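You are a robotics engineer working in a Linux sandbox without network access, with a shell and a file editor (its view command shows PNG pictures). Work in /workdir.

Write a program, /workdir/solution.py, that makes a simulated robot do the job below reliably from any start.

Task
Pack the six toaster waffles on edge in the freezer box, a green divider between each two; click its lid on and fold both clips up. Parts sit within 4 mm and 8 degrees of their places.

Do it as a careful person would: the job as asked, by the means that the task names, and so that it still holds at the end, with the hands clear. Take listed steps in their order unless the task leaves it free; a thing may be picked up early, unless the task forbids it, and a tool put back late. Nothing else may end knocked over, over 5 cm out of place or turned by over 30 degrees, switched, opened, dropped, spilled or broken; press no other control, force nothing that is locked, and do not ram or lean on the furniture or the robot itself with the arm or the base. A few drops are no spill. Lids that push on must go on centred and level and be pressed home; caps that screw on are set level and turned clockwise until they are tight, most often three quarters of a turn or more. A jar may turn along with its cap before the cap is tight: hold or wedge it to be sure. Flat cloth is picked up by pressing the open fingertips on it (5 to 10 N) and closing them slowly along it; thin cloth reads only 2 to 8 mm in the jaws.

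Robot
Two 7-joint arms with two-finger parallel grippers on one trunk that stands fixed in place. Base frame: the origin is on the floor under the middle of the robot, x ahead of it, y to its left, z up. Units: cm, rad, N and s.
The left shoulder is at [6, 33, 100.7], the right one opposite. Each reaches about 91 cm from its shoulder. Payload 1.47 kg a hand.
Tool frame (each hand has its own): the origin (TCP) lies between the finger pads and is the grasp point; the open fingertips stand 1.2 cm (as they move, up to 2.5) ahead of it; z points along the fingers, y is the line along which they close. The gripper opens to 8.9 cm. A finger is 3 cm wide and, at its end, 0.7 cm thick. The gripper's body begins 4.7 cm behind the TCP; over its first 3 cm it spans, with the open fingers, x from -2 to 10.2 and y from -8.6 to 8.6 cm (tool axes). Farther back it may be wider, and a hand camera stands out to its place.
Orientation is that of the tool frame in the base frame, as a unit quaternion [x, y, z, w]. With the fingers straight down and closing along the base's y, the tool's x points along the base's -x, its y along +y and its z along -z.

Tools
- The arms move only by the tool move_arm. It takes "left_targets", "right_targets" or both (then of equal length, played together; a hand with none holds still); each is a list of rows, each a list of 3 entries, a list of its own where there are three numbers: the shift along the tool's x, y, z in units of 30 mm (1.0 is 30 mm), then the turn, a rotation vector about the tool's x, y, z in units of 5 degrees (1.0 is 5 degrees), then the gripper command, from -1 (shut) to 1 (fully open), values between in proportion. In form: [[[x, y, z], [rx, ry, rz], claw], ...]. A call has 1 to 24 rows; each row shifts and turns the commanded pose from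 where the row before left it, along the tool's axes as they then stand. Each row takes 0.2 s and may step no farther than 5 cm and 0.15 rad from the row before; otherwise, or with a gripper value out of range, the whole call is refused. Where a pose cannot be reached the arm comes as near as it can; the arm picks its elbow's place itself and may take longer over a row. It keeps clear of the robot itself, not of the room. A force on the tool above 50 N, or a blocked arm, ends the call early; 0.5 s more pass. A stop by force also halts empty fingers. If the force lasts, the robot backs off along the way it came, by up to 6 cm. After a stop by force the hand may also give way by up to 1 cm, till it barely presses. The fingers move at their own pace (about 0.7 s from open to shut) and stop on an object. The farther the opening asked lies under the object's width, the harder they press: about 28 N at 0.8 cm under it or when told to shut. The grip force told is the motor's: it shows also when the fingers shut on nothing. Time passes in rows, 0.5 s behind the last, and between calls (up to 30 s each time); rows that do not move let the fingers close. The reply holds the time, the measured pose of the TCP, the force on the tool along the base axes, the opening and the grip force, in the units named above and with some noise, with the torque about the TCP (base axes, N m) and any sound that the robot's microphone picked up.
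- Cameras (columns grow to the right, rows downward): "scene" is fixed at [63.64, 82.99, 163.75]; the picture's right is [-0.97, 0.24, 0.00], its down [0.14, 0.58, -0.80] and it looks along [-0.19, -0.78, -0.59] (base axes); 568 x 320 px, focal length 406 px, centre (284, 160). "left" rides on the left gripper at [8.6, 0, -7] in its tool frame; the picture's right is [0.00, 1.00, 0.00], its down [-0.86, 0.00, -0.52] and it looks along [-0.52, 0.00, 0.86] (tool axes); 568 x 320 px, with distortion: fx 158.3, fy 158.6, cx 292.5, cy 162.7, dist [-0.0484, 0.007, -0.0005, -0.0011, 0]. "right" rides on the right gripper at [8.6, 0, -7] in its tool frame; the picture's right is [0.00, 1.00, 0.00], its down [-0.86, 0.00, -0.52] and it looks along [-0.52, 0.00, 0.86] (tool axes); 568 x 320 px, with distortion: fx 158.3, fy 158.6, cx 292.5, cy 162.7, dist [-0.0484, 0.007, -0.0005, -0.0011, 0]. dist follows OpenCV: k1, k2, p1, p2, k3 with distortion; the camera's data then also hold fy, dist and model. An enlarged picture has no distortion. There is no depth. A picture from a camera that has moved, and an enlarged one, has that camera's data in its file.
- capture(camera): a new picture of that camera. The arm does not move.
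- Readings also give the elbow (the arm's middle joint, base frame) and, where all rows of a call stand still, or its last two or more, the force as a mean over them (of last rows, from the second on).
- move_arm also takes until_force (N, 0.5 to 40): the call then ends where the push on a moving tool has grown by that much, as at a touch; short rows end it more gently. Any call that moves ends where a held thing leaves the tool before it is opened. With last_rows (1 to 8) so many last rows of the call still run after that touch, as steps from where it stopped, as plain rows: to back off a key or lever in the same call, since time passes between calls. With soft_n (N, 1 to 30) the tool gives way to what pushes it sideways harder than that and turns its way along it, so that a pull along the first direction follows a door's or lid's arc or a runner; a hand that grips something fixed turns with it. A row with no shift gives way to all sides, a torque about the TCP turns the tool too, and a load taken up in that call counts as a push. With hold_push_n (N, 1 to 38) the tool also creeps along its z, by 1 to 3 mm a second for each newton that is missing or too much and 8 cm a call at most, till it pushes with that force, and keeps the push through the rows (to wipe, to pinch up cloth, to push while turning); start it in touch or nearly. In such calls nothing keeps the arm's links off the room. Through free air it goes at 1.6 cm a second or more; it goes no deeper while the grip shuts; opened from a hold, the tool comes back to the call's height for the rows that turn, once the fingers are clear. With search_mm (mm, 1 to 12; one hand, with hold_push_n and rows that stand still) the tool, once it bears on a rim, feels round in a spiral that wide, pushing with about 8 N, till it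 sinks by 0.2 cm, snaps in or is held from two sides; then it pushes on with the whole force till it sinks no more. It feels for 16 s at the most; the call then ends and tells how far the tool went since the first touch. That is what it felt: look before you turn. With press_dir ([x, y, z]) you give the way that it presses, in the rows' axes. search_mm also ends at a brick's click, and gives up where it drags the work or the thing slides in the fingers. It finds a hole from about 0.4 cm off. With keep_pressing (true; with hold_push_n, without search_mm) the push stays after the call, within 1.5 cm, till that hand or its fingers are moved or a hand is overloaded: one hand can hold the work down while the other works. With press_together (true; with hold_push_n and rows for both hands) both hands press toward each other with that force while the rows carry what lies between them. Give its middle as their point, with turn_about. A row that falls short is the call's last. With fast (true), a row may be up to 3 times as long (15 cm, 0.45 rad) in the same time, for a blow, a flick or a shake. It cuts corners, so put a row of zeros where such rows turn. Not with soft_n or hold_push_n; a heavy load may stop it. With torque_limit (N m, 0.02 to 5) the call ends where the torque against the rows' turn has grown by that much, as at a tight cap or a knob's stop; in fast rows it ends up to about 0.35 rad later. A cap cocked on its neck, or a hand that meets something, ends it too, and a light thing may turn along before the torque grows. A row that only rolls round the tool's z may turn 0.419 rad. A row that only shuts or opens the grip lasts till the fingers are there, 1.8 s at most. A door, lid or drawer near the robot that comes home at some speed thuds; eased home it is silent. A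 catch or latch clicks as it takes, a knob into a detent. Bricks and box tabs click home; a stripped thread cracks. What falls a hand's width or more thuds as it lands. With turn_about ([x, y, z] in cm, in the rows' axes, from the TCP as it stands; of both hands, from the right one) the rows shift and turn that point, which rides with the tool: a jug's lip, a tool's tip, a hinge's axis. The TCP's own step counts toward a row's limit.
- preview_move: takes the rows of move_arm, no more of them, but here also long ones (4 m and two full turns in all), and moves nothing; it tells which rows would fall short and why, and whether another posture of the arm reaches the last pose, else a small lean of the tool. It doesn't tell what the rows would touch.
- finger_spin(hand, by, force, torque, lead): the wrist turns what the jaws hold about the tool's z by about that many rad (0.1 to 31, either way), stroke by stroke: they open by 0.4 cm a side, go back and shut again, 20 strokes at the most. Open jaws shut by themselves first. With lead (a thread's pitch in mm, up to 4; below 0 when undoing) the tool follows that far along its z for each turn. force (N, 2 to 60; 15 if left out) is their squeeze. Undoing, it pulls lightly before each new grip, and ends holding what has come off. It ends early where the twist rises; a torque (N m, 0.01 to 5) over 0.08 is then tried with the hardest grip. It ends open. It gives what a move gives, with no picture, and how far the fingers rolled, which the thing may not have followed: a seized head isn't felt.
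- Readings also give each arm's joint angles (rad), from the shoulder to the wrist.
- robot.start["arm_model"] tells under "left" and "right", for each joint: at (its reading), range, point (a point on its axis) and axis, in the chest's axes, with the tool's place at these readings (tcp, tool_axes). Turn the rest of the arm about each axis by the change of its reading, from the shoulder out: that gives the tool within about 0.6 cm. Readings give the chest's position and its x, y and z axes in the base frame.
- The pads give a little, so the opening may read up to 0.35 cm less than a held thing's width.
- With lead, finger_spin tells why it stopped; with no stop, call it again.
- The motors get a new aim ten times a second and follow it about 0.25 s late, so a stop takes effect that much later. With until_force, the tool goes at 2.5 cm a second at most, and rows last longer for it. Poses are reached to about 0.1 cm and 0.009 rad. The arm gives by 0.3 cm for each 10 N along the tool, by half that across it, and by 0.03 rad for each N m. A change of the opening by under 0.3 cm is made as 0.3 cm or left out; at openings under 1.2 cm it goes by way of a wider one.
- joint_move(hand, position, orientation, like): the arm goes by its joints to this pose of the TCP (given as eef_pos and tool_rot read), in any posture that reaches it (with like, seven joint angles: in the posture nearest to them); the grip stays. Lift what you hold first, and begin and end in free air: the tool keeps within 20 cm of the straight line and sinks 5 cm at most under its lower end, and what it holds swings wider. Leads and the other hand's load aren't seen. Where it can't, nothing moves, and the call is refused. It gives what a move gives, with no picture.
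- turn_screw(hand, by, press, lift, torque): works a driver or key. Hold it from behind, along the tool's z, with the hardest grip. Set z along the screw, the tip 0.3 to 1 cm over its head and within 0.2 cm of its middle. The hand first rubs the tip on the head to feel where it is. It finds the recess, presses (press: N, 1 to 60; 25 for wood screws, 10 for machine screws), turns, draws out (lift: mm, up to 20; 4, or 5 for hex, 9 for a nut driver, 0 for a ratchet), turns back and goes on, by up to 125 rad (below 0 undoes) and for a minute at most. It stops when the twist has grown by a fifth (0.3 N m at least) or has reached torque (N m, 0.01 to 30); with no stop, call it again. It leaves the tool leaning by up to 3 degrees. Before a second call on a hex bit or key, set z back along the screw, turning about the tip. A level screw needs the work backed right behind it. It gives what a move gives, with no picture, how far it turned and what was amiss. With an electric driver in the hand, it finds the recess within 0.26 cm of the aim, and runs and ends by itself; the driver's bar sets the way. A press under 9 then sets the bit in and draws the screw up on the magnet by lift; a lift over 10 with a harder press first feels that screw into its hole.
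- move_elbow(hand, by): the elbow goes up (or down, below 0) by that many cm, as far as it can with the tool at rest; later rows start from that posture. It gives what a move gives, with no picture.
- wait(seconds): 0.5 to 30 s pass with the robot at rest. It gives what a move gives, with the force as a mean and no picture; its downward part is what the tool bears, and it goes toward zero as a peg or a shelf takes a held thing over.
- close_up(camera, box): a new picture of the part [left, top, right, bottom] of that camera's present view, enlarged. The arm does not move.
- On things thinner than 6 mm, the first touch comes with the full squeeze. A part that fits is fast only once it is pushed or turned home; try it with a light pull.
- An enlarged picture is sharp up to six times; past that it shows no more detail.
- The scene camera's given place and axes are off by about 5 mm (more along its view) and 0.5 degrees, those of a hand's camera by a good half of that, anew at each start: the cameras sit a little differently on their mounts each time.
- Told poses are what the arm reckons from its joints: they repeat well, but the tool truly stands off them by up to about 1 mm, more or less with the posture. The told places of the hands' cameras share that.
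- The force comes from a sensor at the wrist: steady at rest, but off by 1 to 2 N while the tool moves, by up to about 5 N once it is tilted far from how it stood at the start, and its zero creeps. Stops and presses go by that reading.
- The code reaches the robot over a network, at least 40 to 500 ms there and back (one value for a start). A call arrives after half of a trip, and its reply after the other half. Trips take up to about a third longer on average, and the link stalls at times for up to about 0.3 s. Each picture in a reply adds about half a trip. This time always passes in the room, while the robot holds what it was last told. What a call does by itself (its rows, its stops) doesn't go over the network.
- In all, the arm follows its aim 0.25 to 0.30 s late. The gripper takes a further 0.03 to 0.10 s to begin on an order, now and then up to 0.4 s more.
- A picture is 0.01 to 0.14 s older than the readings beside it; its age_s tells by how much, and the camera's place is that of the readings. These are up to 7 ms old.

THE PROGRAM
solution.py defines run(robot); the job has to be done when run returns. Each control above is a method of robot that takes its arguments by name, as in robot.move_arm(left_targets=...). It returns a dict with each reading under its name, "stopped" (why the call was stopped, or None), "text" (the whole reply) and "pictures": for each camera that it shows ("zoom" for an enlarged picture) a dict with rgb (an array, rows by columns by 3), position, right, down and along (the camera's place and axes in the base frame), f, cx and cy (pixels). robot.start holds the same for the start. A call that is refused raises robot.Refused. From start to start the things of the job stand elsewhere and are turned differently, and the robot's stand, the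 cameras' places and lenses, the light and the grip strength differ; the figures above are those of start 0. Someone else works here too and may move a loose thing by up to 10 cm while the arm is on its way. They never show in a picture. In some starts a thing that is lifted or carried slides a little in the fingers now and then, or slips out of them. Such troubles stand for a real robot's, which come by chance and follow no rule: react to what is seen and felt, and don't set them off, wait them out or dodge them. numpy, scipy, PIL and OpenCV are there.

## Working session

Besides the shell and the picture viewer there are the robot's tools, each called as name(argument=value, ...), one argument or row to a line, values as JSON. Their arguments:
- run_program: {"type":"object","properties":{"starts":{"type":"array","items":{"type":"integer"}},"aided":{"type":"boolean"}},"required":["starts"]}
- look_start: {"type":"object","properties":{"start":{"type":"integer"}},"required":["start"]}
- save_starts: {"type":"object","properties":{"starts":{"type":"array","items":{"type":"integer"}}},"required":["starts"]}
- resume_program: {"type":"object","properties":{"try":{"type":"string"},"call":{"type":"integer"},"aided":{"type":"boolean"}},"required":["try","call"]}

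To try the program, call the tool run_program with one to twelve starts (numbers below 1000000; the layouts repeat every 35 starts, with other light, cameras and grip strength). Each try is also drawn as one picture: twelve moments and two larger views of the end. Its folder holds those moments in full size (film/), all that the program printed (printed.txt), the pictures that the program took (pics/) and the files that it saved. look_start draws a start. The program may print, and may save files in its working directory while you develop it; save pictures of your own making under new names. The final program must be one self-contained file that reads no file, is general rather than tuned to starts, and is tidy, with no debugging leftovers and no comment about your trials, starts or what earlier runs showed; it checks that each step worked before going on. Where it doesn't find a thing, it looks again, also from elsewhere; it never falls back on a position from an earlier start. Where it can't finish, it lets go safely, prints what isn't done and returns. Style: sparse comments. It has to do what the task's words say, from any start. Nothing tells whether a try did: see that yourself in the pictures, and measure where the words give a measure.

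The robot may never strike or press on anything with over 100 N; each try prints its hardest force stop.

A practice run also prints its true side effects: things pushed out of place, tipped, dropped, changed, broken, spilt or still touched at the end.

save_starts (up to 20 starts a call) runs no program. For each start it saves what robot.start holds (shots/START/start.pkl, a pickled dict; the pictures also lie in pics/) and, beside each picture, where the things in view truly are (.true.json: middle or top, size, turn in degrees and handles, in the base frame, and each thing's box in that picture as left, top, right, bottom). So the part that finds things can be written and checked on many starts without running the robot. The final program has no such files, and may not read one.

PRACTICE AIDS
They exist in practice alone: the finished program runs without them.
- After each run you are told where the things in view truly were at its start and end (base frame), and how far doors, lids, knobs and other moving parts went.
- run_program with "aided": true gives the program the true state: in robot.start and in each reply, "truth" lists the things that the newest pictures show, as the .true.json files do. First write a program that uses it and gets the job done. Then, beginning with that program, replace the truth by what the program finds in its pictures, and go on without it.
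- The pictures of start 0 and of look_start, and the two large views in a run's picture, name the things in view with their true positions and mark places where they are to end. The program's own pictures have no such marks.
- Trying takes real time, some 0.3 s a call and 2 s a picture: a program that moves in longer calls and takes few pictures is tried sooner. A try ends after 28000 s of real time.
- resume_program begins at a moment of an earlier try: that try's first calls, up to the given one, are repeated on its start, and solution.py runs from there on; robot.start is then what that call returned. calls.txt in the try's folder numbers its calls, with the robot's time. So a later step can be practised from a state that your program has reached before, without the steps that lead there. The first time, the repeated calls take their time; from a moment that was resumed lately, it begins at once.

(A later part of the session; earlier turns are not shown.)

```bash
cd /workdir && cat src/20_view.py src/30_edges.py src/40_mount.py
```

```text
def block(xs, ys, zs):
    return np.array(list(itertools.product(xs, ys, zs)), float)


BOX_BULK = block((-BOX_X, BOX_X), (-BOX_Y, BOX_Y), (0, 9))
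LID_BULK = block((-BOX_X - 0.3, BOX_X + 0.3), (-BOX_Y - 0.3, BOX_Y + 0.3), (0, LID_H))


def hand_shape(opening):
    """Convex pieces that cover the gripper as its own camera sees it, in the tool frame."""
    y, z = opening / 2, tips_ahead(opening)
    finger = np.vstack([block((-1.6, 1.6), (y - 0.05, y + 0.95), [z + 0.12]),
                        block((-1.6, 1.6), (y - 0.05, y + 1.55), (z - 0.7, z - 5))])
    links = np.vstack([block((-1.6, 1.8), (y, y + 2.6), [z - 3.6]), block((-2, 2.1), (0.4 * y, 5.4 + 0.7 * y), [-5.2])])
    return [finger, finger * [1, -1, 1], links, links * [1, -1, 1], block((-2, 3.1), (-9, 9), (-5, -8))]


class View:
    """A picture and its camera, corrected by the camera's error on its mount."""

    def __init__(self, picture, mount=None, hidden=()):
        self.picture, self.rgb = picture, np.ascontiguousarray(picture["rgb"], np.uint8)
        self.focal = np.array([picture["f"], picture.get("fy", picture["f"])])
        self.centre = np.array([picture["cx"], picture["cy"]]) - 0.5
        self.dist = np.array(picture.get("dist", np.zeros(5)), float)
        axes = np.column_stack([picture["right"], picture["down"], picture["along"]])
        self.told = Pose(picture["position"], Rotation.from_matrix(axes).as_matrix())
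        self.pose = self.told * (mount or Pose())
        red, green, blue = cv2.split(np.log(cv2.GaussianBlur(self.rgb.astype(np.float32), (0, 0), 0.7) + 8))
        gold = 2 * green - red - blue - 2.5 * np.maximum(green - red + 0.08, 0)
        lead = green - np.maximum(red, blue) + 0.08
        self.tones = np.dstack([blue - red, np.maximum(lead, 0.2 * lead), np.maximum(gold, 0), red])
        self.hide(hidden)

    def hide(self, shapes):
        mask = np.zeros(self.rgb.shape[:2], np.uint8)
        for points in shapes:
            pixels = self.project(np.linspace(points[:, None], points[None], 5)).reshape(-1, 2)
            cv2.fillConvexPoly(mask, cv2.convexHull(np.clip(pixels, -9999, 9999).astype(np.int32)), 1)
        self.tones[mask > 0] = np.nan

    def project(self, points):
        c = (np.asarray(points, float) - self.pose.p) @ self.pose.r
        flat = c[..., :2] / np.maximum(c[..., 2:], 1e-2)
        k1, k2, p1, p2, k3 = self.dist
        rr = np.minimum((flat * flat).sum(-1, keepdims=True), 8)
        gain = 1 + rr * (k1 + rr * (k2 + rr * k3)) + 2 * np.clip(flat @ [[p2], [p1]], -0.1, 0.1)
        return (flat * gain + rr * [p2, p1]) * self.focal + self.centre

    def sample(self, points, image=None):
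        """The picture's tones at a grid of points; nan where they cannot be seen."""
        pixels = np.clip(self.project(points), -9, 9999).astype(np.float32)
        return cv2.remap(self.tones if image is None else image, pixels, None, cv2.INTER_LINEAR,
                         borderValue=[np.nan] * 4)


def grid(centre, cells, cell, z):
    steps = np.arange(-cells, cells + 1) * cell
    return np.stack(np.broadcast_arrays(centre[0] + steps, centre[1] + steps[:, None], z), -1)


def edge(start, end, out, tone, depth=1.0, spacing=0.5):
    """Rows of: point, outward direction, direction along, tone weights, depth of the thing behind it."""
    along = np.subtract(end, start)
    count = max(2, round(np.linalg.norm(along) / spacing) + 1)
    rest = [*out, *along / np.linalg.norm(along), *tone, depth]
    return np.array([[*point, *rest] for point in np.linspace(start, end, count)])


def mirrored(rows, axis):
    flip = np.ones(rows.shape[1])
    flip[axis:9:3] = -1
    return np.vstack([rows, rows * flip])


def rectangle(x, y, z, tone, depth=1.0):
    return np.vstack([mirrored(edge((x, 0.4 - y, z), (x, y - 0.4, z), (1, 0, 0), tone, depth, 0.8), 0),
                      mirrored(edge((0.4 - x, y, z), (x - 0.4, y, z), (0, 1, 0), tone, depth, 0.6), 1)])


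def beyond(eye, rows):
    return ((eye - rows[:, :3]) * rows[:, 3:6]).sum(1)


def open_fingers(eye):
    return mirrored(np.vstack([edge((-1.5, 4.53, -2.0), (-1.5, 4.53, 0.7), (0, -1, 0), DARK, spacing=0.3),
                               edge((-1.0, 4.55, 1.15), (1.0, 4.55, 1.15), (0, -1, 0), DARK, spacing=0.3),
                               edge((1.35, 4.82, 1.15), (1.35, 5.07, 1.15), (1, 0, 0), DARK, spacing=0.08),
                               edge((1.35, 5.29, 0.1), (1.35, 5.29, 0.8), (0, 1, 0), DARK, spacing=0.15),
                               edge((1.0, 5.77, -2.0), (1.0, 5.77, -0.5), (0, 1, 0), DARK, spacing=0.2)]), 1)


def box_edges(eye):
    rim = rectangle(BOX_X, BOX_Y, BOX_H, GREY, WALL / 2)
    rim[beyond(eye, rim) > 0, 2] = 0
    end, top = HINGE_X + CLIP_LEN, HINGE_H + 0.15
    clip = np.vstack([edge((end, 0.3 - CLIP_Y, top + 0.5), (end, CLIP_Y - 0.3, top + 0.5), (1, 0, 0), BLUE),
                      mirrored(edge((HINGE_X, CLIP_Y, top), (end - 0.4, CLIP_Y, top), (0, 1, 0), BLUE, spacing=0.3), 1)])
    clips = mirrored(clip, 0)
    clips[beyond(eye, clips) > 0, 2] = top - 0.3
    return np.vstack([rim, clips])


def lid_edges(eye):
    top = rectangle(BOX_X - 0.06, BOX_Y - 0.08, LID_H, BLUE)
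    # Seen along a side, the blue rim below merges with the top.
    slant = beyond(eye, top) / (eye[2] - LID_H)
    return top[(slant < -0.07) | (slant > 0.06)]


def part_edges(part):
    def edges(eye):
        rows, middle = [], np.array([part.x, 0, part.z]) - [part.corner, 0, part.corner]
        if part is DIVIDER:
            rows.append(edge((-4.85, part.y, part.z), (4.85, part.y, part.z), (0, 1, 0), part.tone, part.y))
        else:
            arc = [(4.7 * np.sin(a), part.y, 4.7 * np.cos(a)) for a in rad(np.linspace(-60, 60, 20))]
            rows += [edge(a, b, (0, 1, 0), part.tone, part.y) for a, b in zip(arc[::2], arc[1::2])]
        for side in (-1, 1):
            centre = middle * [side, 0, 1 if side * eye[0] < part.x else -1]
            sight = eye - centre
            angle = np.arctan2(sight[0], sight[2]) + side * np.arccos(min(1, part.corner / np.hypot(*sight[::2])))
            out = np.array([np.sin(angle), 0, np.cos(angle)])
            tip = centre + part.corner * out
            # The end away from the camera is the crisper one, and counts for more.
            spacing = part.y / (15 if side * eye[0] < -3 else 5)
            rows.append(edge(tip, tip + [0, 0.4 * part.y, 0], out, part.tone, spacing=spacing))
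        return mirrored(np.vstack(rows), 1)

    return edges


def row_edges(part):
    def edges(eye):
        rows = part_edges(part)(eye)[::2]
        return np.vstack([rows + y * np.eye(rows.shape[1])[1] for y in offsets(part, part.spacing)])

    return edges


def matches(views, model, guess, reach, swing, cell):
    """Level poses near the guess at which the model's edges show, with a score up to 1, the best first."""
    rows = model(guess.inverse()(views[0].pose.p) if len(views) == 1 and reach < 5 else 40 * UP)
    gap = max(0.2, 1.4 * cell)
    probes = np.stack([rows[:, :3] - rows[:, 3:6] * np.minimum(gap, rows[:, 13:]), rows[:, :3] + rows[:, 3:6] * gap], 1)
    size = np.linalg.norm(probes[..., :2], axis=-1).max()
    cells, margin = int(reach / cell), int(size / cell) + 2
    tones, groups, counts = np.unique(np.float32(rows[:, 9:13]), axis=0, return_inverse=True, return_counts=True)
    keys = list(zip(np.rint(rows[:, 2] / (2 * cell)) * 2 * cell, groups.ravel()))
    images = [cv2.GaussianBlur(view.tones, (5, 5), 0.3 * cell * view.focal[0] / np.linalg.norm(view.pose.p - guess.p))
              for view in views]
    planes = {}
    for z, group in set(keys):
        points = grid(guess.p, cells + margin, cell, guess.p[2] + z)
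        layers = [view.sample(points, image) @ tones[group] for view, image in zip(views, images)]
        planes[z, group] = np.float32(np.ma.masked_invalid(layers).mean(0).filled(np.nan))
    width = 2 * cells + 1
    yaws, scores = guess.yaw + np.linspace(-swing, swing, 2 * int(np.ceil(swing * size / (1.6 * cell))) + 1), []
    for yaw in yaws:
        total, in_sight = np.zeros((2, len(tones), width, width), np.float32)
        for key, pair in zip(keys, np.rint(level((0, 0, 0), yaw)(probes) / cell).astype(int) + margin):
            contrast = np.subtract(*[planes[key][y:y + width, x:x + width] for x, y, _ in pair])
            seen = np.isfinite(contrast)
            total[key[1]] += np.where(seen, np.clip(contrast, -0.5, 1), 0)
            in_sight[key[1]] += seen
        means = np.maximum(total, 0) / np.maximum(in_sight, 0.55 * counts[:, None, None])
        scores.append(means.prod(0) ** (1 / len(tones)))
    places = grid(guess.p, cells, cell, guess.p[2]).reshape(-1, 3)
    yaws, scores = yaws[np.argmax(scores, 0).ravel()], np.max(scores, 0).ravel()
    while True:
        best = scores.argmax()
        pose = level(places[best], yaws[best])
        yield pose, float(scores[best])
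        scores[(abs(pose.inverse()(places)) < [9, 2.4, 1]).all(1)] = 0


def search(views, model, guess, reach, swing=np.pi / 2, cell=0.4):
    return next(matches(views, model, guess, reach, swing, cell))


def trace(view, rows, pose, width):
    """Which rows have an edge in the picture within the width, and where, in the thing's frame."""
    steps = np.linspace(-1.3 * width, 1.3 * width, 53)
    across = rows[:, None, :3] + steps[:, None] * rows[:, None, 3:6]
    tones = np.mean([view.sample(pose(across + side * rows[:, None, 6:9])) for side in (-0.05, 0, 0.05)], 0)
    profile = np.einsum("nsk,nk->ns", tones, rows[:, 9:13])
    fall = -np.nan_to_num(gaussian_filter1d(profile, 2, axis=1, order=1, truncate=2.5))
    peak = (fall * np.exp(-0.5 * (steps / width) ** 2))[:, 6:-6].argmax(1) + 6
    index = np.arange(len(rows))
    before, at, after = (fall[index, peak + k] for k in (-1, 0, 1))
    fine = np.clip((after - before) / np.maximum(2 * (2 * at - before - after), 1e-9), -1, 1)
    found = (profile[index, peak - 6] - profile[index, peak + 6] > 0.22) & (at >= np.maximum(before, after))
    return found, rows[:, :3] + (steps[peak] + fine * (steps[1] - steps[0]))[:, None] * rows[:, 3:6]


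def edge_misses(rows, eye, rays):
    normals = np.cross(rays, rows[:, 6:9])
    return ((rows[:, :3] - eye) * normals).sum(1) / np.linalg.norm(normals, axis=1)


def fit(view, model, pose, play, widths=(0.45, 0.22)):
    """Move the pose, about as freely as play allows per axis, onto the picture's edges.

    Returns it with the share of the edges in sight that agree with it.
    """
    def moved(x):
        return pose * Pose(x[:3] * play[:3], turn(x[3:] * play[3:]))

    def misses(x):
        back = moved(x).inverse()
        return np.concatenate([edge_misses(rows[found], back(view.pose.p), rays @ back.r.T)] + 16 * [0.01 * x])

    x = np.zeros(6)
    for width in widths:
        rows = model(moved(x).inverse()(view.pose.p))
        found, points = trace(view, rows, moved(x), width)
        rays = moved(x)(points[found]) - view.pose.p
        x = least_squares(misses, x, loss="cauchy", f_scale=width / 4).x
    in_sight = np.isfinite(view.sample(moved(x)(rows[None, :, :3]))[0, :, 0]).sum()
    return moved(x), (abs(misses(x)[:found.sum()]) < 0.11).sum() / max(in_sight, 0.3 * len(rows))


def pinpoint(view, model, guess, least, widths=(0.45, 0.22)):
    """The exact pose of a thing that stands near the guess, or None if it is not there."""
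    pose, score = search([view], model, guess, 1.6, 0.14, 0.15)
    return fit(view, model, pose, LYING, widths)[0] if score > least else None


def counter_matches(views):
    """Rays of two views each that meet in one speck of the counter."""
    centre = np.mean([view.pose([0, 0, 28]) for view in views], 0)
    sift, cells, cell = cv2.SIFT_create(2500, contrastThreshold=0.012, enable_precise_upscale=True), 280, 0.1
    spots = []
    for view in views:
        grey = view.sample(grid(centre, cells, cell, COUNTER), cv2.cvtColor(view.rgb, cv2.COLOR_RGB2GRAY))
        keys, codes = sift.detectAndCompute(grey, None)
        places = np.array([[*((np.array(key.pt) - cells) * cell + centre[:2]), COUNTER] for key in keys])
        if len(keys) > 10:
            spots.append((view, places, codes))
    pairs = []
    for (one, places, codes), (two, others, other_codes) in itertools.combinations(spots, 2):
        matches = cv2.BFMatcher(cv2.NORM_L2, True).match(codes, other_codes)
        a, b = places[[m.queryIdx for m in matches]], others[[m.trainIdx for m in matches]]
        near = np.flatnonzero((np.linalg.norm(a - b, axis=1) < 1.8) & [m.distance < 260 for m in matches])
        near = near[::len(near) // 150 + 1]
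        pairs.append([(view.told, view.pose.inverse()(points[near])) for view, points in ((one, a), (two, b))])
    return pairs


def mount_error(views, tools):
    """How the camera sits on the hand: the counter has to lie still, the open fingers where they belong."""
    pairs = counter_matches(views)
    fingers, rays = [], []
    for view, tool in zip(views, tools):
        seen = fit(view, open_fingers, tool, (0.5, 0.5, 0.5, 0, 0, 0), (0.9, 0.5, 0.3))[0]
        rows = open_fingers(None)
        found, points = trace(view, rows, seen, 0.25)
        fingers.append(rows[found])
        rays.append((seen(points[found]) - view.pose.p) @ view.pose.r)
    fingers, rays, camera = np.vstack(fingers), np.vstack(rays), tools[0].inverse() * views[0].told

    def landing(eye, directions):
        directions = directions @ eye.r.T
        return eye.p[:2] + directions[:, :2] * (COUNTER - eye.p[2]) / directions[:, 2:]

    def misses(x):
        mount = Pose(x[:3], turn(x[3:] / 50))
        eye = camera * mount
        gaps = [np.subtract(*[landing(told * mount, part) for told, part in pair]).ravel() for pair in pairs]
        return np.concatenate(gaps + 12 * [edge_misses(fingers, eye.p, rays @ eye.r.T)] + 50 * [0.04 * x])

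    x = np.zeros(6)
    for scale in (0.3, 0.1, 0.05):
        x = least_squares(misses, x, loss="cauchy", f_scale=scale).x
    return Pose(x[:3], turn(x[3:] / 50))
```

```bash
cd /workdir && cat dev/mk.sh dev/hooks.py dev/spy.py dev/lg.sh dev/env.py dev/data.py; ls; ls runs 2>/dev/null | tail -20
```

```text
#!/bin/sh
# dev/mk.sh [extra.py]: dev build with Spy; dev/mk.sh final: the plain program
cd /workdir
if [ "$1" = final ]; then cat src/*.py > solution.py; else cat src/*.py dev/spy.py dev/hooks.py $1 > solution.py; fi
python -m py_compile solution.py && wc -l solution.py

_run = run
def run(robot):
    import traceback
    spy = Spy(robot); G = globals()
    def show(x):
        if isinstance(x, Pose): return '<%.2f %.2f %.2f y%.1f t%.1f>' % (*x.p, np.degrees(x.yaw), np.degrees(np.arccos(np.clip(abs(x.r[2, 2]), 0, 1))))
        if isinstance(x, Part): return x.name
        if isinstance(x, Arm): return x.side
        if isinstance(x, Pusher): return f'{x.arm.side} in{x.inward} {x.leans} r{x.roll}'
        if isinstance(x, View): return 'V'
        if isinstance(x, (float, np.floating)): return '%.2f' % x
        if isinstance(x, (list, tuple)): return '(' + ' '.join(map(show, x)) + ')'
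        if isinstance(x, (np.ndarray, Job)): return ''
        if callable(x): return x.__qualname__.split('.')[0]
        return str(x)
    def hook(owner, name):
        f = G[name] if owner is None else getattr(owner, name)
        def g(*a, **k):
            try: out = f(*a, **k)
            except Exception as e: spy.note(name, show(a), 'RAISED', repr(e)[:150]); raise
            if name == 'look':
                s = a[0]; m = s.mount or Pose(); st = [x.name for x in traceback.extract_stack() if x.name not in ('g', '<listcomp>', '<lambda>')]
                spy.log.append(dict(note=st[-1], stack=st[-5:], pic=spy.npic-1, truth=spy.truth, side=s.side, p=s.pose.p, r=s.pose.r, opening=float(s.read('opening')), mount=(m.p, m.r)))
            else: spy.note(name, show(a), '->', show(out))
            return out
        G.__setitem__(name, g) if owner is None else setattr(owner, name, g)
    for n in ('search', 'fit', 'mount_error', 'clip_plan'): hook(None, n)
    hook(Arm, 'look')
    for n in list(vars(Job)):
        if callable(getattr(Job, n)) and not n.startswith('_') and n not in ('slot', 'use', 'lid_is_home'): hook(Job, n)
    try: G.get('experiment', _run)(spy)
    finally: spy.close()


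import pickle, time
np.set_printoptions(precision=2, suppress=True, linewidth=200)
class Spy:
    """Logs every call to log.txt and log.pkl."""
    def __init__(s, robot):
        s.r = robot; s.start = robot.start; s.Refused = robot.Refused; s.log = []; s.n = 0; s.npic = 0
        s.truth = robot.start.get('truth'); s.f = open('log.txt', 'w'); s.last = robot.start
    def note(s, *a, **data):
        s.f.write('# ' + ' '.join(str(x) for x in a) + '\n'); s.f.flush()
        if data: s.log.append(dict(note=a[0], pic=s.npic-1, truth=s.truth, **data))
    def close(s):
        pickle.dump(s.log, open('log.pkl', 'wb')); s.f.close()
    def __getattr__(s, name):
        def call(**kw):
            rep = getattr(s.r, name)(**kw); s.n += 1
            if rep.get('pictures'):
                s.truth = rep.get('truth'); s.npic += 1
                s.f.write(f"{s.n} {name} {kw} pic {s.npic-1}\n")
            elif 'time_s' in rep:
                s.last = rep
                for h in ('left', 'right'):
                    if h+'_targets' in kw or kw.get('hand') == h:
                        s.f.write(f"{s.n} t{rep['time_s']} {name[:5]} {h[0]} n{len(kw.get(h+'_targets',[]))} p{rep[h+'_eef_pos']} F{rep[h+'_force']} o{rep[h+'_opening']}/{rep[h+'_grip_force']} q{np.round(rep[h+'_joint angles'],1).tolist()} {rep.get('heard') or ''} {'STOP '+rep['stopped'][8:110] if rep['stopped'] else ''}\n")
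            else: s.f.write(f"{s.n} {name} {rep['text'][:300]}\n")
            s.log.append(dict(call=name, n=s.n, pic=s.npic-1 if rep.get('pictures') else None, kw={k: v for k, v in kw.items() if 'targets' not in k}, rep={k: v for k, v in rep.items() if k not in ('pictures', 'text')}))
            return rep
        return call
#!/bin/sh
# dev/lg.sh RUN from_call to_call : compact log
awk -v a=$2 -v b=$3 '$1+0>0{n=$1} n>=a&&n<=b' /workdir/runs/$1/log.txt | sed 's/ q\[[^]]*\]//; s/STOP in row/STOP/; s/ ([a-z]* hand): the force on the tool changed.*/ touch/; s/move_ //; s/ t0\.0>/>/g; s/, / /g; s/^# \(search\|fit\) .*V[V) ]* \([a-z_]*\) .*->/# \1 \2/' | grep -v 'capture\|close_up\|next_t\|open_fing' | cut -c1-150
import sys,time,warnings; sys.path.insert(0,'/workdir/dev')
from data import *
for f in sorted(glob.glob('/workdir/src/[1-4]*.py')): exec(compile(open(f).read(),f,'exec'))
MF='/workdir/dev/%s.pkl'%os.environ.get('M','mounts')
MOUNTS=pickle.load(open(MF,'rb')) if os.path.exists(MF) else {}
def true(e,name): return [level(np.add(t['centre'],[0,0,.1]),rad(t['yaw'])) for t in e['truth'] if t['name']==name]
def mount(r,side):
    if (r.name,side) not in MOUNTS:
        N=r.notes('calib',side=side)
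        if not N: return None
        N=r.notes('overview',side=side)[:1]+N
        m=mount_error([View(r.pic(e)) for e in N],[Pose(e['p'],e['r']) for e in N])
        MOUNTS[r.name,side]=(m.p,m.r); pickle.dump(MOUNTS,open(MF,'wb'))
    return Pose(*MOUNTS[r.name,side])
def view(r,e):
    T=Pose(e['p'],e['r']); return View(r.pic(e),Pose(*e['mount']) if 'mount' in e else mount(r,e['side']),[T(s) for s in hand_shape(e['opening'])])
def draw(v,model,pose,S=1,width=.25):
    im=cv2.resize((255*(v.rgb/255)**.7).astype(np.uint8),None,fx=S,fy=S,interpolation=cv2.INTER_CUBIC)
    rows=model(pose.inverse()(v.pose.p)); f,p=trace(v,rows,pose,width)
    for pts,c in((rows[:,:3],(255,0,0)),(p[f],(0,255,255))):
        for q in (v.project(pose(pts))+.5)*S-.5: cv2.circle(im,tuple(np.clip(np.round(q),-99,9999).astype(int)),1,c,-1)
    return im
import pickle,glob,json,cv2,numpy as np,os
np.set_printoptions(precision=2,suppress=True,linewidth=200)
def pic(f):
    d=json.load(open(f[:-4]+'.json')); d['rgb']=cv2.imread(f)[:,:,::-1].copy(); return d
class Run:
    def __init__(s,name):
        s.name=name; s.dir=f'/workdir/runs/{name}'; s.log=pickle.load(open(s.dir+'/log.pkl','rb'))
        s.files=[f for f in sorted(glob.glob(s.dir+'/pics/*.png'),key=lambda f:(int(f.split('/')[-1].split('_')[0]),f)) if not f.split('/')[-1].startswith('000_')]
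    def notes(s,*tags,side=None): return [e for e in s.log if e.get('note') in tags and side in (None,e.get('side'))]
    def pic(s,e): return pic(s.files[e if isinstance(e,int) else e['pic']])
    def first(s,cam): return pic(f'{s.dir}/pics/000_{cam}.png')
def runs(*pre): return [Run(os.path.basename(d)) for p in pre for d in sorted(glob.glob(f'/workdir/runs/{p}*')) if os.path.exists(d+'/log.pkl')]
def mont(ims,cols,out='/workdir/v/a.png',sc=1):
    ims=[np.dstack([i]*3) if i.ndim==2 else i for i in ims]
    ims=[cv2.resize(np.clip(i,0,255).astype(np.uint8),None,fx=sc,fy=sc,interpolation=cv2.INTER_AREA) for i in ims]
    H=max(i.shape[0] for i in ims);W=max(i.shape[1] for i in ims)
    ims=[np.pad(i,((0,H-i.shape[0]),(0,W-i.shape[1]),(0,0))) for i in ims]
    while len(ims)%cols: ims.append(ims[0]*0)
    cv2.imwrite(out,np.vstack([np.hstack(ims[i:i+cols]) for i in range(0,len(ims),cols)])[:,:,::-1])
__pycache__
dev
pics
runs
shots
solution.py
src
start0
v
015_start0
015_start1
015_start12
015_start32
016_start102
016_start107
016_start148
016_start197
016_start229
016_start250
016_start286
016_start324
016_start360
016_start409
017_start0
018_start102
018_start107
018_start12
018_start148
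018_start286
```

```bash
cd /workdir && cat runs/018_start148/printed.txt; grep -n '^# \(pick\|carry\|insert_\|is_seated\|take_stock\|recover\|put_back\|find_stand\|locate\|next_transfer\)' runs/018_start148/log.txt | cut -c1-220 | sed 's/ t0\.0>/>/g' | head -120
```

```text
Trying again: a waffle is not where it was
Trying again: a waffle is not where it was
Trying again: a waffle is not where it was
Trying again: the right arm fell short
Stopped: the right arm fell short. Not done: packing the waffles, clicking the lid on, folding the clips up.
40:# locate ( dividers row_edges <59.20 -11.96 95.40 y51.4> 0.35 ()) -> <51.80 -12.76 95.40 y119.7>
41:# find_stand ( divider) -> (<58.05 -9.20 95.40 y119.7> <54.93 -10.98 95.40 y119.7> <51.80 -12.76 95.40 y119.7> <48.67 -14.54 95.40 y119.7> <45.54 -16.33 95.40 y119.7>)
42:# next_transfer ( divider (<58.05 -9.20 95.40 y119.7> <54.93 -10.98 95.40 y119.7> <51.80 -12.76 95.40 y119.7> <48.67 -14.54 95.40 y119.7>) (-6.20 -3.10 0.00 3.10 6.20)) -> (right <-0.40 0.00 3.47 y
51:# pick ( divider <45.54 -16.33 95.40 y119.7> <-0.40 0.00 3.47 y0.0 t15.0>) -> <-0.37 -0.00 3.49 y0.0 t15.0>
58:# carry ( divider <-0.37 -0.00 3.49 y0.0 t15.0> -6.20) -> <-0.37 -0.00 3.49 y0.0 t15.0>
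65:# insert_divider ( <-0.37 -0.00 3.49 y0.0 t15.0> -6.20) -> True
74:# is_seated ( divider <-0.40 0.00 3.47 y0.0 t15.0> -6.20) -> True
75:# next_transfer ( divider (<58.05 -9.20 95.40 y119.7> <54.93 -10.98 95.40 y119.7> <51.80 -12.76 95.40 y119.7>) (-3.10 0.00 3.10 6.20)) -> (right <-0.40 0.00 3.47 y0.0 t15.0> <48.67 -14.54 95.40 y119.7 t
84:# pick ( divider <48.67 -14.54 95.40 y119.7> <-0.40 0.00 3.47 y0.0 t15.0>) -> <-0.38 0.00 3.41 y0.0 t15.0>
91:# carry ( divider <-0.38 0.00 3.41 y0.0 t15.0> -3.10) -> <-0.38 0.00 3.41 y0.0 t15.0>
97:# insert_divider ( <-0.38 0.00 3.41 y0.0 t15.0> -3.10) -> True
106:# is_seated ( divider <-0.40 0.00 3.47 y0.0 t15.0> -3.10) -> True
107:# next_transfer ( divider (<58.05 -9.20 95.40 y119.7> <54.93 -10.98 95.40 y119.7>) (0.00 3.10 6.20)) -> (right <-0.40 0.00 3.47 y0.0 t15.0> <51.80 -12.76 95.40 y119.7> 0.00)
116:# pick ( divider <51.80 -12.76 95.40 y119.7> <-0.40 0.00 3.47 y0.0 t15.0>) -> <-0.44 -0.00 3.49 y0.0 t15.0>
123:# carry ( divider <-0.44 -0.00 3.49 y0.0 t15.0> 0.00) -> <-0.44 -0.00 3.49 y0.0 t15.0>
129:# insert_divider ( <-0.44 -0.00 3.49 y0.0 t15.0> 0.00) -> True
138:# is_seated ( divider <-0.40 0.00 3.47 y0.0 t15.0> 0.00) -> True
139:# next_transfer ( divider (<58.05 -9.20 95.40 y119.7>) (3.10 6.20)) -> (right <-0.40 0.00 3.47 y0.0 t15.0> <54.93 -10.98 95.40 y119.7> 3.10)
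148:# pick ( divider <54.93 -10.98 95.40 y119.7> <-0.40 0.00 3.47 y0.0 t15.0>) -> <-0.37 -0.00 3.50 y0.0 t15.0>
155:# carry ( divider <-0.37 -0.00 3.50 y0.0 t15.0> 3.10) -> <0.35 0.00 3.50 y0.0 t15.0>
233:# insert_divider ( <0.35 0.00 3.50 y0.0 t15.0> 3.10) -> False
239:# put_back ( 1.50) -> None
244:# is_seated ( divider <-0.40 0.00 3.47 y0.0 t15.0> 3.10) -> False
251:# take_stock ( divider 2) -> (<58.00 -9.36 95.40 y119.7> <55.00 -10.96 95.40 y119.7>)
252:# next_transfer ( divider (<58.00 -9.36 95.40 y119.7>) (3.10 6.20)) -> (right <-0.40 0.00 3.47 y0.0 t15.0> <55.00 -10.96 95.40 y119.7> 3.10)
261:# pick ( divider <55.00 -10.96 95.40 y119.7> <-0.40 0.00 3.47 y0.0 t15.0>) -> <-0.36 -0.00 3.43 y0.0 t15.0>
268:# carry ( divider <-0.36 -0.00 3.43 y0.0 t15.0> 3.10) -> <0.27 0.00 3.43 y0.0 t15.0>
346:# insert_divider ( <0.27 0.00 3.43 y0.0 t15.0> 3.10) -> False
352:# put_back ( 1.50) -> None
357:# is_seated ( divider <-0.40 0.00 3.47 y0.0 t15.0> 3.10) -> False
364:# take_stock ( divider 2) -> (<58.00 -9.36 95.40 y119.7> <55.00 -10.96 95.40 y119.7>)
365:# next_transfer ( divider (<58.00 -9.36 95.40 y119.7>) (3.10 6.20)) -> (right <-0.40 0.00 3.47 y0.0 t15.0> <55.00 -10.96 95.40 y119.7> 3.10)
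374:# pick ( divider <55.00 -10.96 95.40 y119.7> <-0.40 0.00 3.47 y0.0 t15.0>) -> <-0.40 0.00 3.46 y0.0 t15.0>
381:# carry ( divider <-0.40 0.00 3.46 y0.0 t15.0> 3.10) -> <-0.40 0.00 3.46 y0.0 t15.0>
387:# insert_divider ( <-0.40 0.00 3.46 y0.0 t15.0> 3.10) -> True
396:# is_seated ( divider <-0.40 0.00 3.47 y0.0 t15.0> 3.10) -> True
397:# next_transfer ( divider () (6.20)) -> (right <-0.40 0.00 3.47 y0.0 t15.0> <58.00 -9.36 95.40 y119.7> 6.20)
406:# pick ( divider <58.00 -9.36 95.40 y119.7> <-0.40 0.00 3.47 y0.0 t15.0>) -> <-0.40 -0.00 3.44 y0.0 t15.0>
413:# carry ( divider <-0.40 -0.00 3.44 y0.0 t15.0> 6.20) -> <0.25 0.00 3.44 y0.0 t15.0>
491:# insert_divider ( <0.25 0.00 3.44 y0.0 t15.0> 6.20) -> False
497:# put_back ( 1.50) -> None
502:# is_seated ( divider <-0.40 0.00 3.47 y0.0 t15.0> 6.20) -> False
509:# take_stock ( divider 1) -> (<58.00 -9.36 95.40 y119.7>)
510:# next_transfer ( divider () (6.20)) -> (right <-0.40 0.00 3.47 y0.0 t15.0> <58.00 -9.36 95.40 y119.7> 6.20)
519:# pick ( divider <58.00 -9.36 95.40 y119.7> <-0.40 0.00 3.47 y0.0 t15.0>) -> <-0.40 0.00 3.42 y0.0 t15.0>
526:# carry ( divider <-0.40 0.00 3.42 y0.0 t15.0> 6.20) -> <0.33 0.00 3.42 y0.0 t15.0>
604:# insert_divider ( <0.33 0.00 3.42 y0.0 t15.0> 6.20) -> False
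610:# put_back ( 1.50) -> None
615:# is_seated ( divider <-0.40 0.00 3.47 y0.0 t15.0> 6.20) -> False
622:# take_stock ( divider 1) -> (<58.00 -9.36 95.40 y119.7>)
623:# next_transfer ( divider () (6.20)) -> (right <-0.40 0.00 3.47 y0.0 t15.0> <58.00 -9.36 95.40 y119.7> 6.20)
632:# pick ( divider <58.00 -9.36 95.40 y119.7> <-0.40 0.00 3.47 y0.0 t15.0>) -> <-0.38 0.00 3.47 y0.0 t15.0>
639:# carry ( divider <-0.38 0.00 3.47 y0.0 t15.0> 6.20) -> <-0.38 0.00 3.47 y0.0 t15.0>
645:# insert_divider ( <-0.38 0.00 3.47 y0.0 t15.0> 6.20) -> True
654:# is_seated ( divider <-0.40 0.00 3.47 y0.0 t15.0> 6.20) -> True
665:# locate ( waffles row_edges <40.80 -2.57 96.85 y119.7> 0.35 ()) -> <38.20 -3.57 96.85 y137.9>
666:# find_stand ( waffle) -> (<44.39 3.30 96.85 y137.9> <41.92 0.55 96.85 y137.9> <39.44 -2.19 96.85 y137.9> <36.96 -4.94 96.85 y137.9> <34.48 -7.69 96.85 y137.9> <32.00 -10.43 96.85 y137.9 t0.0
667:# next_transfer ( waffle (<44.39 3.30 96.85 y137.9> <41.92 0.55 96.85 y137.9> <39.44 -2.19 96.85 y137.9> <36.96 -4.94 96.85 y137.9> <34.48 -7.69 96.85 y137.9>) (-7.75 -4.65 -1.55 1.55 4.65 7.
672:# pick ( waffle <32.00 -10.43 96.85 y137.9> <-0.66 0.00 5.60 y0.0 t25.0>) RAISED Setback('a waffle is not where it was')
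676:# recover ( a waffle is not where it was 2.70) -> None
681:# is_seated ( waffle <-0.66 0.00 5.60 y0.0 t25.0> -7.75) -> False
688:# take_stock ( waffle 6) -> (<37.40 -4.57 96.85 y137.9> <35.00 -6.97 96.85 y137.9> <39.80 -1.97 96.85 y141.4> <42.00 0.43 96.85 y137.9> <44.40 3.23 96.85 y137.9> <31.60 -16.37 96.85 y127.6 t0
689:# next_transfer ( waffle (<37.40 -4.57 96.85 y137.9> <35.00 -6.97 96.85 y137.9> <39.80 -1.97 96.85 y141.4> <42.00 0.43 96.85 y137.9> <44.40 3.23 96.85 y137.9>) (-7.75 -4.65 -1.55 1.55 4.65 7.
694:# pick ( waffle <31.60 -16.37 96.85 y127.6> <-0.66 0.00 5.60 y0.0 t25.0>) RAISED Setback('a waffle is not where it was')
698:# recover ( a waffle is not where it was 2.70) -> None
703:# is_seated ( waffle <-0.66 0.00 5.60 y0.0 t25.0> -7.75) -> False
710:# take_stock ( waffle 6) -> (<37.40 -4.57 96.85 y137.9> <35.00 -6.97 96.85 y134.5> <39.60 -2.17 96.85 y137.9> <42.00 0.43 96.85 y137.9> <44.40 3.23 96.85 y137.9> <32.20 -16.37 96.85 y134.5 t0
711:# next_transfer ( waffle (<37.40 -4.57 96.85 y137.9> <35.00 -6.97 96.85 y134.5> <39.60 -2.17 96.85 y137.9> <42.00 0.43 96.85 y137.9> <44.40 3.23 96.85 y137.9>) (-7.75 -4.65 -1.55 1.55 4.65 7.
716:# pick ( waffle <32.20 -16.37 96.85 y134.5> <-0.66 0.00 5.60 y0.0 t25.0>) RAISED Setback('a waffle is not where it was')
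720:# recover ( a waffle is not where it was 2.70) -> None
725:# is_seated ( waffle <-0.66 0.00 5.60 y0.0 t25.0> -7.75) -> False
732:# take_stock ( waffle 6) -> (<37.40 -4.57 96.85 y137.9> <39.80 -1.97 96.85 y141.4> <35.00 -6.97 96.85 y137.9> <42.00 0.43 96.85 y137.9> <44.40 3.23 96.85 y137.9> <46.80 6.03 96.85 y141.4 t0.0
733:# next_transfer ( waffle (<37.40 -4.57 96.85 y137.9> <39.80 -1.97 96.85 y141.4> <42.00 0.43 96.85 y137.9> <44.40 3.23 96.85 y137.9> <46.80 6.03 96.85 y141.4>) (-7.75 -4.65 -1.55 1.55 4.65 7.7
742:# pick ( waffle <35.00 -6.97 96.85 y137.9> <-0.66 0.00 5.60 y0.0 t25.0>) -> <-0.69 0.00 5.62 y0.0 t25.0>
749:# carry ( waffle <-0.69 0.00 5.62 y0.0 t25.0> -7.75) -> <-0.69 0.00 5.62 y0.0 t25.0>
753:# insert_waffle ( <-0.69 0.00 5.62 y0.0 t25.0> -7.75) -> True
762:# is_seated ( waffle <-0.66 0.00 5.60 y0.0 t25.0> -7.75) -> True
763:# next_transfer ( waffle (<39.80 -1.97 96.85 y141.4> <42.00 0.43 96.85 y137.9> <44.40 3.23 96.85 y137.9> <46.80 6.03 96.85 y141.4>) (-4.65 -1.55 1.55 4.65 7.75)) -> (right <-0.40 0.00 5.54 y0.0 t1
772:# pick ( waffle <37.40 -4.57 96.85 y137.9> <-0.40 0.00 5.54 y0.0 t15.0>) -> <-0.43 -0.00 5.50 y0.0 t15.0>
779:# carry ( waffle <-0.43 -0.00 5.50 y0.0 t15.0> -4.65) -> <-0.43 -0.00 5.50 y0.0 t15.0>
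783:# insert_waffle ( <-0.43 -0.00 5.50 y0.0 t15.0> -4.65) -> True
792:# is_seated ( waffle <-0.40 0.00 5.54 y0.0 t15.0> -4.65) -> True
793:# next_transfer ( waffle (<42.00 0.43 96.85 y137.9> <44.40 3.23 96.85 y137.9> <46.80 6.03 96.85 y141.4>) (-1.55 1.55 4.65 7.75)) -> (right <-0.40 0.00 5.54 y0.0 t15.0> <39.80 -1.97 96.85 y-38.6> -
807:# pick ( waffle <39.80 -1.97 96.85 y-38.6> <-0.40 0.00 5.54 y0.0 t15.0>) -> <-0.35 -0.00 5.60 y0.0 t15.0>
814:# carry ( waffle <-0.35 -0.00 5.60 y0.0 t15.0> -1.55) -> <-0.35 -0.00 5.60 y0.0 t15.0>
818:# insert_waffle ( <-0.35 -0.00 5.60 y0.0 t15.0> -1.55) -> True
827:# is_seated ( waffle <-0.40 0.00 5.54 y0.0 t15.0> -1.55) -> True
828:# next_transfer ( waffle (<44.40 3.23 96.85 y137.9> <46.80 6.03 96.85 y141.4>) (1.55 4.65 7.75)) -> (right <-0.40 0.00 5.54 y0.0 t15.0> <42.00 0.43 96.85 y137.9> 1.55)
837:# pick ( waffle <42.00 0.43 96.85 y137.9> <-0.40 0.00 5.54 y0.0 t15.0>) -> <-0.39 -0.00 5.45 y0.0 t15.0>
844:# carry ( waffle <-0.39 -0.00 5.45 y0.0 t15.0> 1.55) -> <-0.39 -0.00 5.45 y0.0 t15.0>
848:# insert_waffle ( <-0.39 -0.00 5.45 y0.0 t15.0> 1.55) -> True
857:# is_seated ( waffle <-0.40 0.00 5.54 y0.0 t15.0> 1.55) -> True
858:# next_transfer ( waffle (<46.80 6.03 96.85 y141.4>) (4.65 7.75)) -> (right <-0.40 0.00 5.54 y0.0 t15.0> <44.40 3.23 96.85 y137.9> 4.65)
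867:# pick ( waffle <44.40 3.23 96.85 y137.9> <-0.40 0.00 5.54 y0.0 t15.0>) -> <-0.43 0.00 5.47 y0.0 t15.0>
874:# carry ( waffle <-0.43 0.00 5.47 y0.0 t15.0> 4.65) -> <-0.43 0.00 5.47 y0.0 t15.0>
878:# insert_waffle ( <-0.43 0.00 5.47 y0.0 t15.0> 4.65) -> True
887:# is_seated ( waffle <-0.40 0.00 5.54 y0.0 t15.0> 4.65) -> True
888:# next_transfer ( waffle () (7.75)) -> (right <-0.40 0.00 5.54 y0.0 t15.0> <46.80 6.03 96.85 y-38.6> 7.75)
890:# pick ( waffle <46.80 6.03 96.85 y-38.6> <-0.40 0.00 5.54 y0.0 t15.0>) RAISED Setback('the right arm fell short')
894:# recover ( the right arm fell short 2.70) RAISED Setback('the right arm fell short')
```

```bash
cd /workdir && sed -n '139,172p;655,666p;884,900p' runs/018_start148/log.txt | cut -c1-260 | sed 's/ t0\.0>/>/g'
```

```text
# next_transfer ( divider (<58.05 -9.20 95.40 y119.7>) (3.10 6.20)) -> (right <-0.40 0.00 3.47 y0.0 t15.0> <54.93 -10.98 95.40 y119.7> 3.10)
71 t123.4 move_ r n13 p[55.17, -11.28, 103.48] F[0.0, 0.1, 0.7] o1.8/0.1 q[0.7, 0.3, -0.5, 1.5, 0.4, 1.4, -1.9]  
72 close_up {'camera': 'right', 'box': [230, 117, 351, 237]} pic 20
# search ((V) part_edges <54.93 -10.98 95.40 y119.7> 1.60 0.14 0.15) -> (<54.93 -10.98 95.40 y119.7> 0.94)
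# fit (V part_edges <54.93 -10.98 95.40 y119.7>  (0.30 0.90 0.45 0.22)) -> (<55.00 -11.13 95.40 y118.7> 0.88)
# sight_part ( divider <54.93 -10.98 95.40 y119.7>) -> <55.00 -11.13 95.40 y118.7>
73 t126.2 move_ r n2 p[55.22, -11.43, 98.89] F[-0.1, 0.1, 0.5] o1.8/0.1 q[0.7, 0.3, -0.4, 1.7, 0.4, 1.3, -1.9]  
74 t127.4 move_ r n1 p[55.22, -11.43, 98.9] F[-0.1, 0.0, 0.6] o0.27/24.8 q[0.7, 0.3, -0.4, 1.7, 0.4, 1.3, -1.9]  
75 t128.9 move_ r n4 p[55.23, -11.43, 102.39] F[0.1, -0.2, -0.2] o0.27/25.0 q[0.7, 0.3, -0.5, 1.6, 0.4, 1.4, -1.9]  
# pick ( divider <54.93 -10.98 95.40 y119.7> <-0.40 0.00 3.47 y0.0 t15.0>) -> <-0.37 -0.00 3.50 y0.0 t15.0>
76 t131.8 move_ r n11 p[65.73, -22.16, 107.46] F[0.4, 0.1, 0.2] o0.27/25.1 q[0.7, 0.4, -0.7, 1.4, 0.5, 1.3, -1.0]  
77 close_up {'camera': 'right', 'box': [221, 79, 415, 231]} pic 21
# search ((V) box_edges <68.35 -23.78 91.10 y51.1> 1.60 0.14 0.15) -> (<68.50 -23.78 91.10 y51.1> 0.90)
# fit (V box_edges <68.50 -23.78 91.10 y51.1>  (0.45 0.22)) -> (<68.46 -23.78 91.10 y51.1> 0.39)
# sight_box () -> V
# fit (V part_edges <65.95 -21.87 103.96 y50.9 t0.1>  (0.80 0.45 0.22)) -> (<65.47 -22.40 103.96 y50.9 t0.1> 0.67)
# carry ( divider <-0.37 -0.00 3.50 y0.0 t15.0> 3.10) -> <0.35 0.00 3.50 y0.0 t15.0>
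78 t133.9 move_ r n1 p[66.57, -21.22, 107.42] F[0.0, -0.4, 0.6] o0.27/24.8 q[0.6, 0.5, -0.7, 1.2, 0.4, 1.5, -0.9]  
79 t137.1 move_ r n11 p[66.47, -21.3, 105.17] F[-0.5, -0.4, 0.8] o0.27/25.4 q[0.6, 0.5, -0.7, 1.3, 0.4, 1.4, -0.9]  STOP in row 11 (right hand): the force on the tool changed by as much as was asked; the commanded pose now 
80 t138.1 move_ r n1 p[66.6, -21.19, 105.77] F[0.0, -0.2, 0.5] o0.27/25.3 q[0.6, 0.5, -0.7, 1.2, 0.4, 1.4, -0.9]  
81 t141.6 move_ r n14 p[66.29, -21.63, 104.9] F[-0.4, -0.3, 3.9] o0.27/25.4 q[0.7, 0.4, -0.7, 1.5, 0.5, 1.2, -1.0]  
82 t142.7 move_ r n6 p[66.3, -21.66, 104.91] F[0.1, -0.1, 1.9] o0.27/25.1 q[0.7, 0.4, -0.7, 1.5, 0.5, 1.2, -1.0]  STOP in row 1 (right hand): the force on the tool changed by as much as was asked; the commanded pose now l
# lower ( divider <0.35 0.00 3.50 y0.0 t15.0> 3.10) -> False
83 t144.2 move_ r n4 p[66.3, -21.5, 107.41] F[0.3, 0.0, 0.5] o0.27/25.1 q[0.6, 0.4, -0.7, 1.4, 0.5, 1.3, -1.0]  
84 close_up {'camera': 'right', 'box': [222, 86, 414, 236]} pic 22
# search ((V) box_edges <68.45 -23.80 91.10 y51.1> 1.60 0.14 0.15) -> (<68.45 -23.80 91.10 y51.1> 0.85)
# fit (V box_edges <68.45 -23.80 91.10 y51.1>  (0.45 0.22)) -> (<68.51 -23.73 91.10 y51.0> 0.54)
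# sight_box () -> V
85 t145.4 move_ r n1 p[66.6, -21.17, 107.4] F[-0.3, -0.7, 0.8] o0.27/24.7 q[0.6, 0.5, -0.7, 1.2, 0.4, 1.5, -0.9]  
86 t148.4 move_ r n11 p[66.58, -21.14, 105.36] F[-0.6, -0.3, 0.5] o0.27/24.7 q[0.6, 0.5, -0.7, 1.3, 0.4, 1.4, -0.9]  STOP in row 11 (right hand): the force on the tool changed by as much as was asked; the commanded pose now 
87 t150.0 move_ r n1 p[66.69, -21.02, 105.9] F[0.3, -0.4, 0.7] o0.27/25.4 q[0.6, 0.5, -0.7, 1.2, 0.4, 1.4, -0.9]  
88 t153.7 move_ r n15 p[66.5, -21.26, 104.91] F[-0.1, -0.3, 2.3] o0.27/24.7 q[0.6, 0.4, -0.7, 1.4, 0.4, 1.2, -1.0]  
89 t154.9 move_ r n7 p[66.52, -21.28, 104.91] F[0.0, -0.1, 2.5] o0.27/25.1 q[0.6, 0.4, -0.6, 1.4, 0.4, 1.2, -1.0]  STOP in row 2 (right hand): the force on the tool changed by as much as was asked; the commanded pose now l
# lower ( divider <0.35 0.00 3.50 y0.0 t15.0> 3.10) -> False
# pack ( divider) -> None
# next_to ( <51.80 -12.76 95.40 y119.7>) -> <40.80 -2.57 95.40 y119.7>
373 t626.0 move_ r n9 p[40.82, -11.64, 113.99] F[0.2, -0.4, 1.6] o1.47/0.1 q[1.1, -0.6, -0.4, 2.2, -0.3, 1.1, 0.3]  
374 capture {'camera': 'right'} pic 78
375 t627.3 move_ r n2 p[39.4, -3.84, 114.06] F[0.6, -0.8, 2.0] o1.47/0.0 q[1.2, -0.5, -0.4, 2.1, -0.3, 1.1, 0.2]  
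376 capture {'camera': 'right'} pic 79
377 t628.7 move_ r n2 p[31.82, -1.38, 113.93] F[0.7, -0.6, 1.3] o1.47/0.1 q[1.3, -0.6, -0.3, 2.2, -0.2, 1.1, 0.2]  
378 capture {'camera': 'right'} pic 80
# search ((V V V) row_edges <40.80 -2.57 96.85 y119.7> 24) -> (<35.60 -5.77 96.85 y135.2> 0.70)
# search ((V V V) row_edges <35.60 -5.77 96.85 y135.2> 4.50 0.12 0.20) -> (<38.20 -3.57 96.85 y137.9> 0.43)
# locate ( waffles row_edges <40.80 -2.57 96.85 y119.7> 0.35 ()) -> <38.20 -3.57 96.85 y137.9>
# find_stand ( waffle) -> (<44.39 3.30 96.85 y137.9> <41.92 0.55 96.85 y137.9> <39.44 -2.19 96.85 y137.9> <36.96 -4.94 96.85 y137.9> <34.48 -7.69 96.85 y137.9> <32.00 -10.43 96.85 y137.9>)
# search ((V) part_edges <65.12 -20.64 96.45 y50.2> 1.60 0.14 0.15) -> (<65.12 -20.34 96.45 y54.2> 0.83)
# fit (V part_edges <65.12 -20.34 96.45 y54.2>  (0.30 0.90 0.45 0.22)) -> (<65.05 -20.32 96.45 y54.6> 0.60)
# sight_part ( waffle <65.12 -20.64 96.45 y50.2>) -> <65.05 -20.32 96.45 y54.6>
# is_seated ( waffle <-0.40 0.00 5.54 y0.0 t15.0> 4.65) -> True
# next_transfer ( waffle () (7.75)) -> (right <-0.40 0.00 5.54 y0.0 t15.0> <46.80 6.03 96.85 y-38.6> 7.75)
482 t789.0 move_ r n13 p[47.42, 5.09, 107.55] F[0.3, -0.7, 1.4] o2.64/0.1 q[3.1, -0.8, -1.6, 1.4, -1.0, 1.8, 1.9]  
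# pick ( waffle <46.80 6.03 96.85 y-38.6> <-0.40 0.00 5.54 y0.0 t15.0>) RAISED Setback('the right arm fell short')
483 t790.0 move_ r n1 p[47.4, 5.07, 107.56] F[0.3, -0.7, 1.5] o2.64/0.1 q[3.1, -0.8, -1.6, 1.4, -1.0, 1.8, 1.9]  
484 t790.9 move_ r n3 p[47.4, 4.95, 107.87] F[0.5, -0.9, 1.3] o2.64/0.0 q[3.1, -0.7, -1.6, 1.4, -1.0, 1.8, 1.9]  
# let_go ( 2.70) RAISED Setback('the right arm fell short')
# recover ( the right arm fell short 2.70) RAISED Setback('the right arm fell short')
# pack ( waffle) RAISED Setback('the right arm fell short')
485 t791.8 move_ l n1 p[33.0, 45.01, 120.82] F[-0.3, 0.1, 0.0] o8.88/0.0 q[-0.2, -0.5, -0.1, 1.8, -0.1, 1.8, -0.3]  
486 t792.7 move_ r n15 p[47.43, 4.91, 108.19] F[0.5, -0.7, 1.6] o2.64/0.1 q[3.1, -0.7, -1.6, 1.4, -1.0, 1.8, 1.9]  
# withdraw () -> None
```

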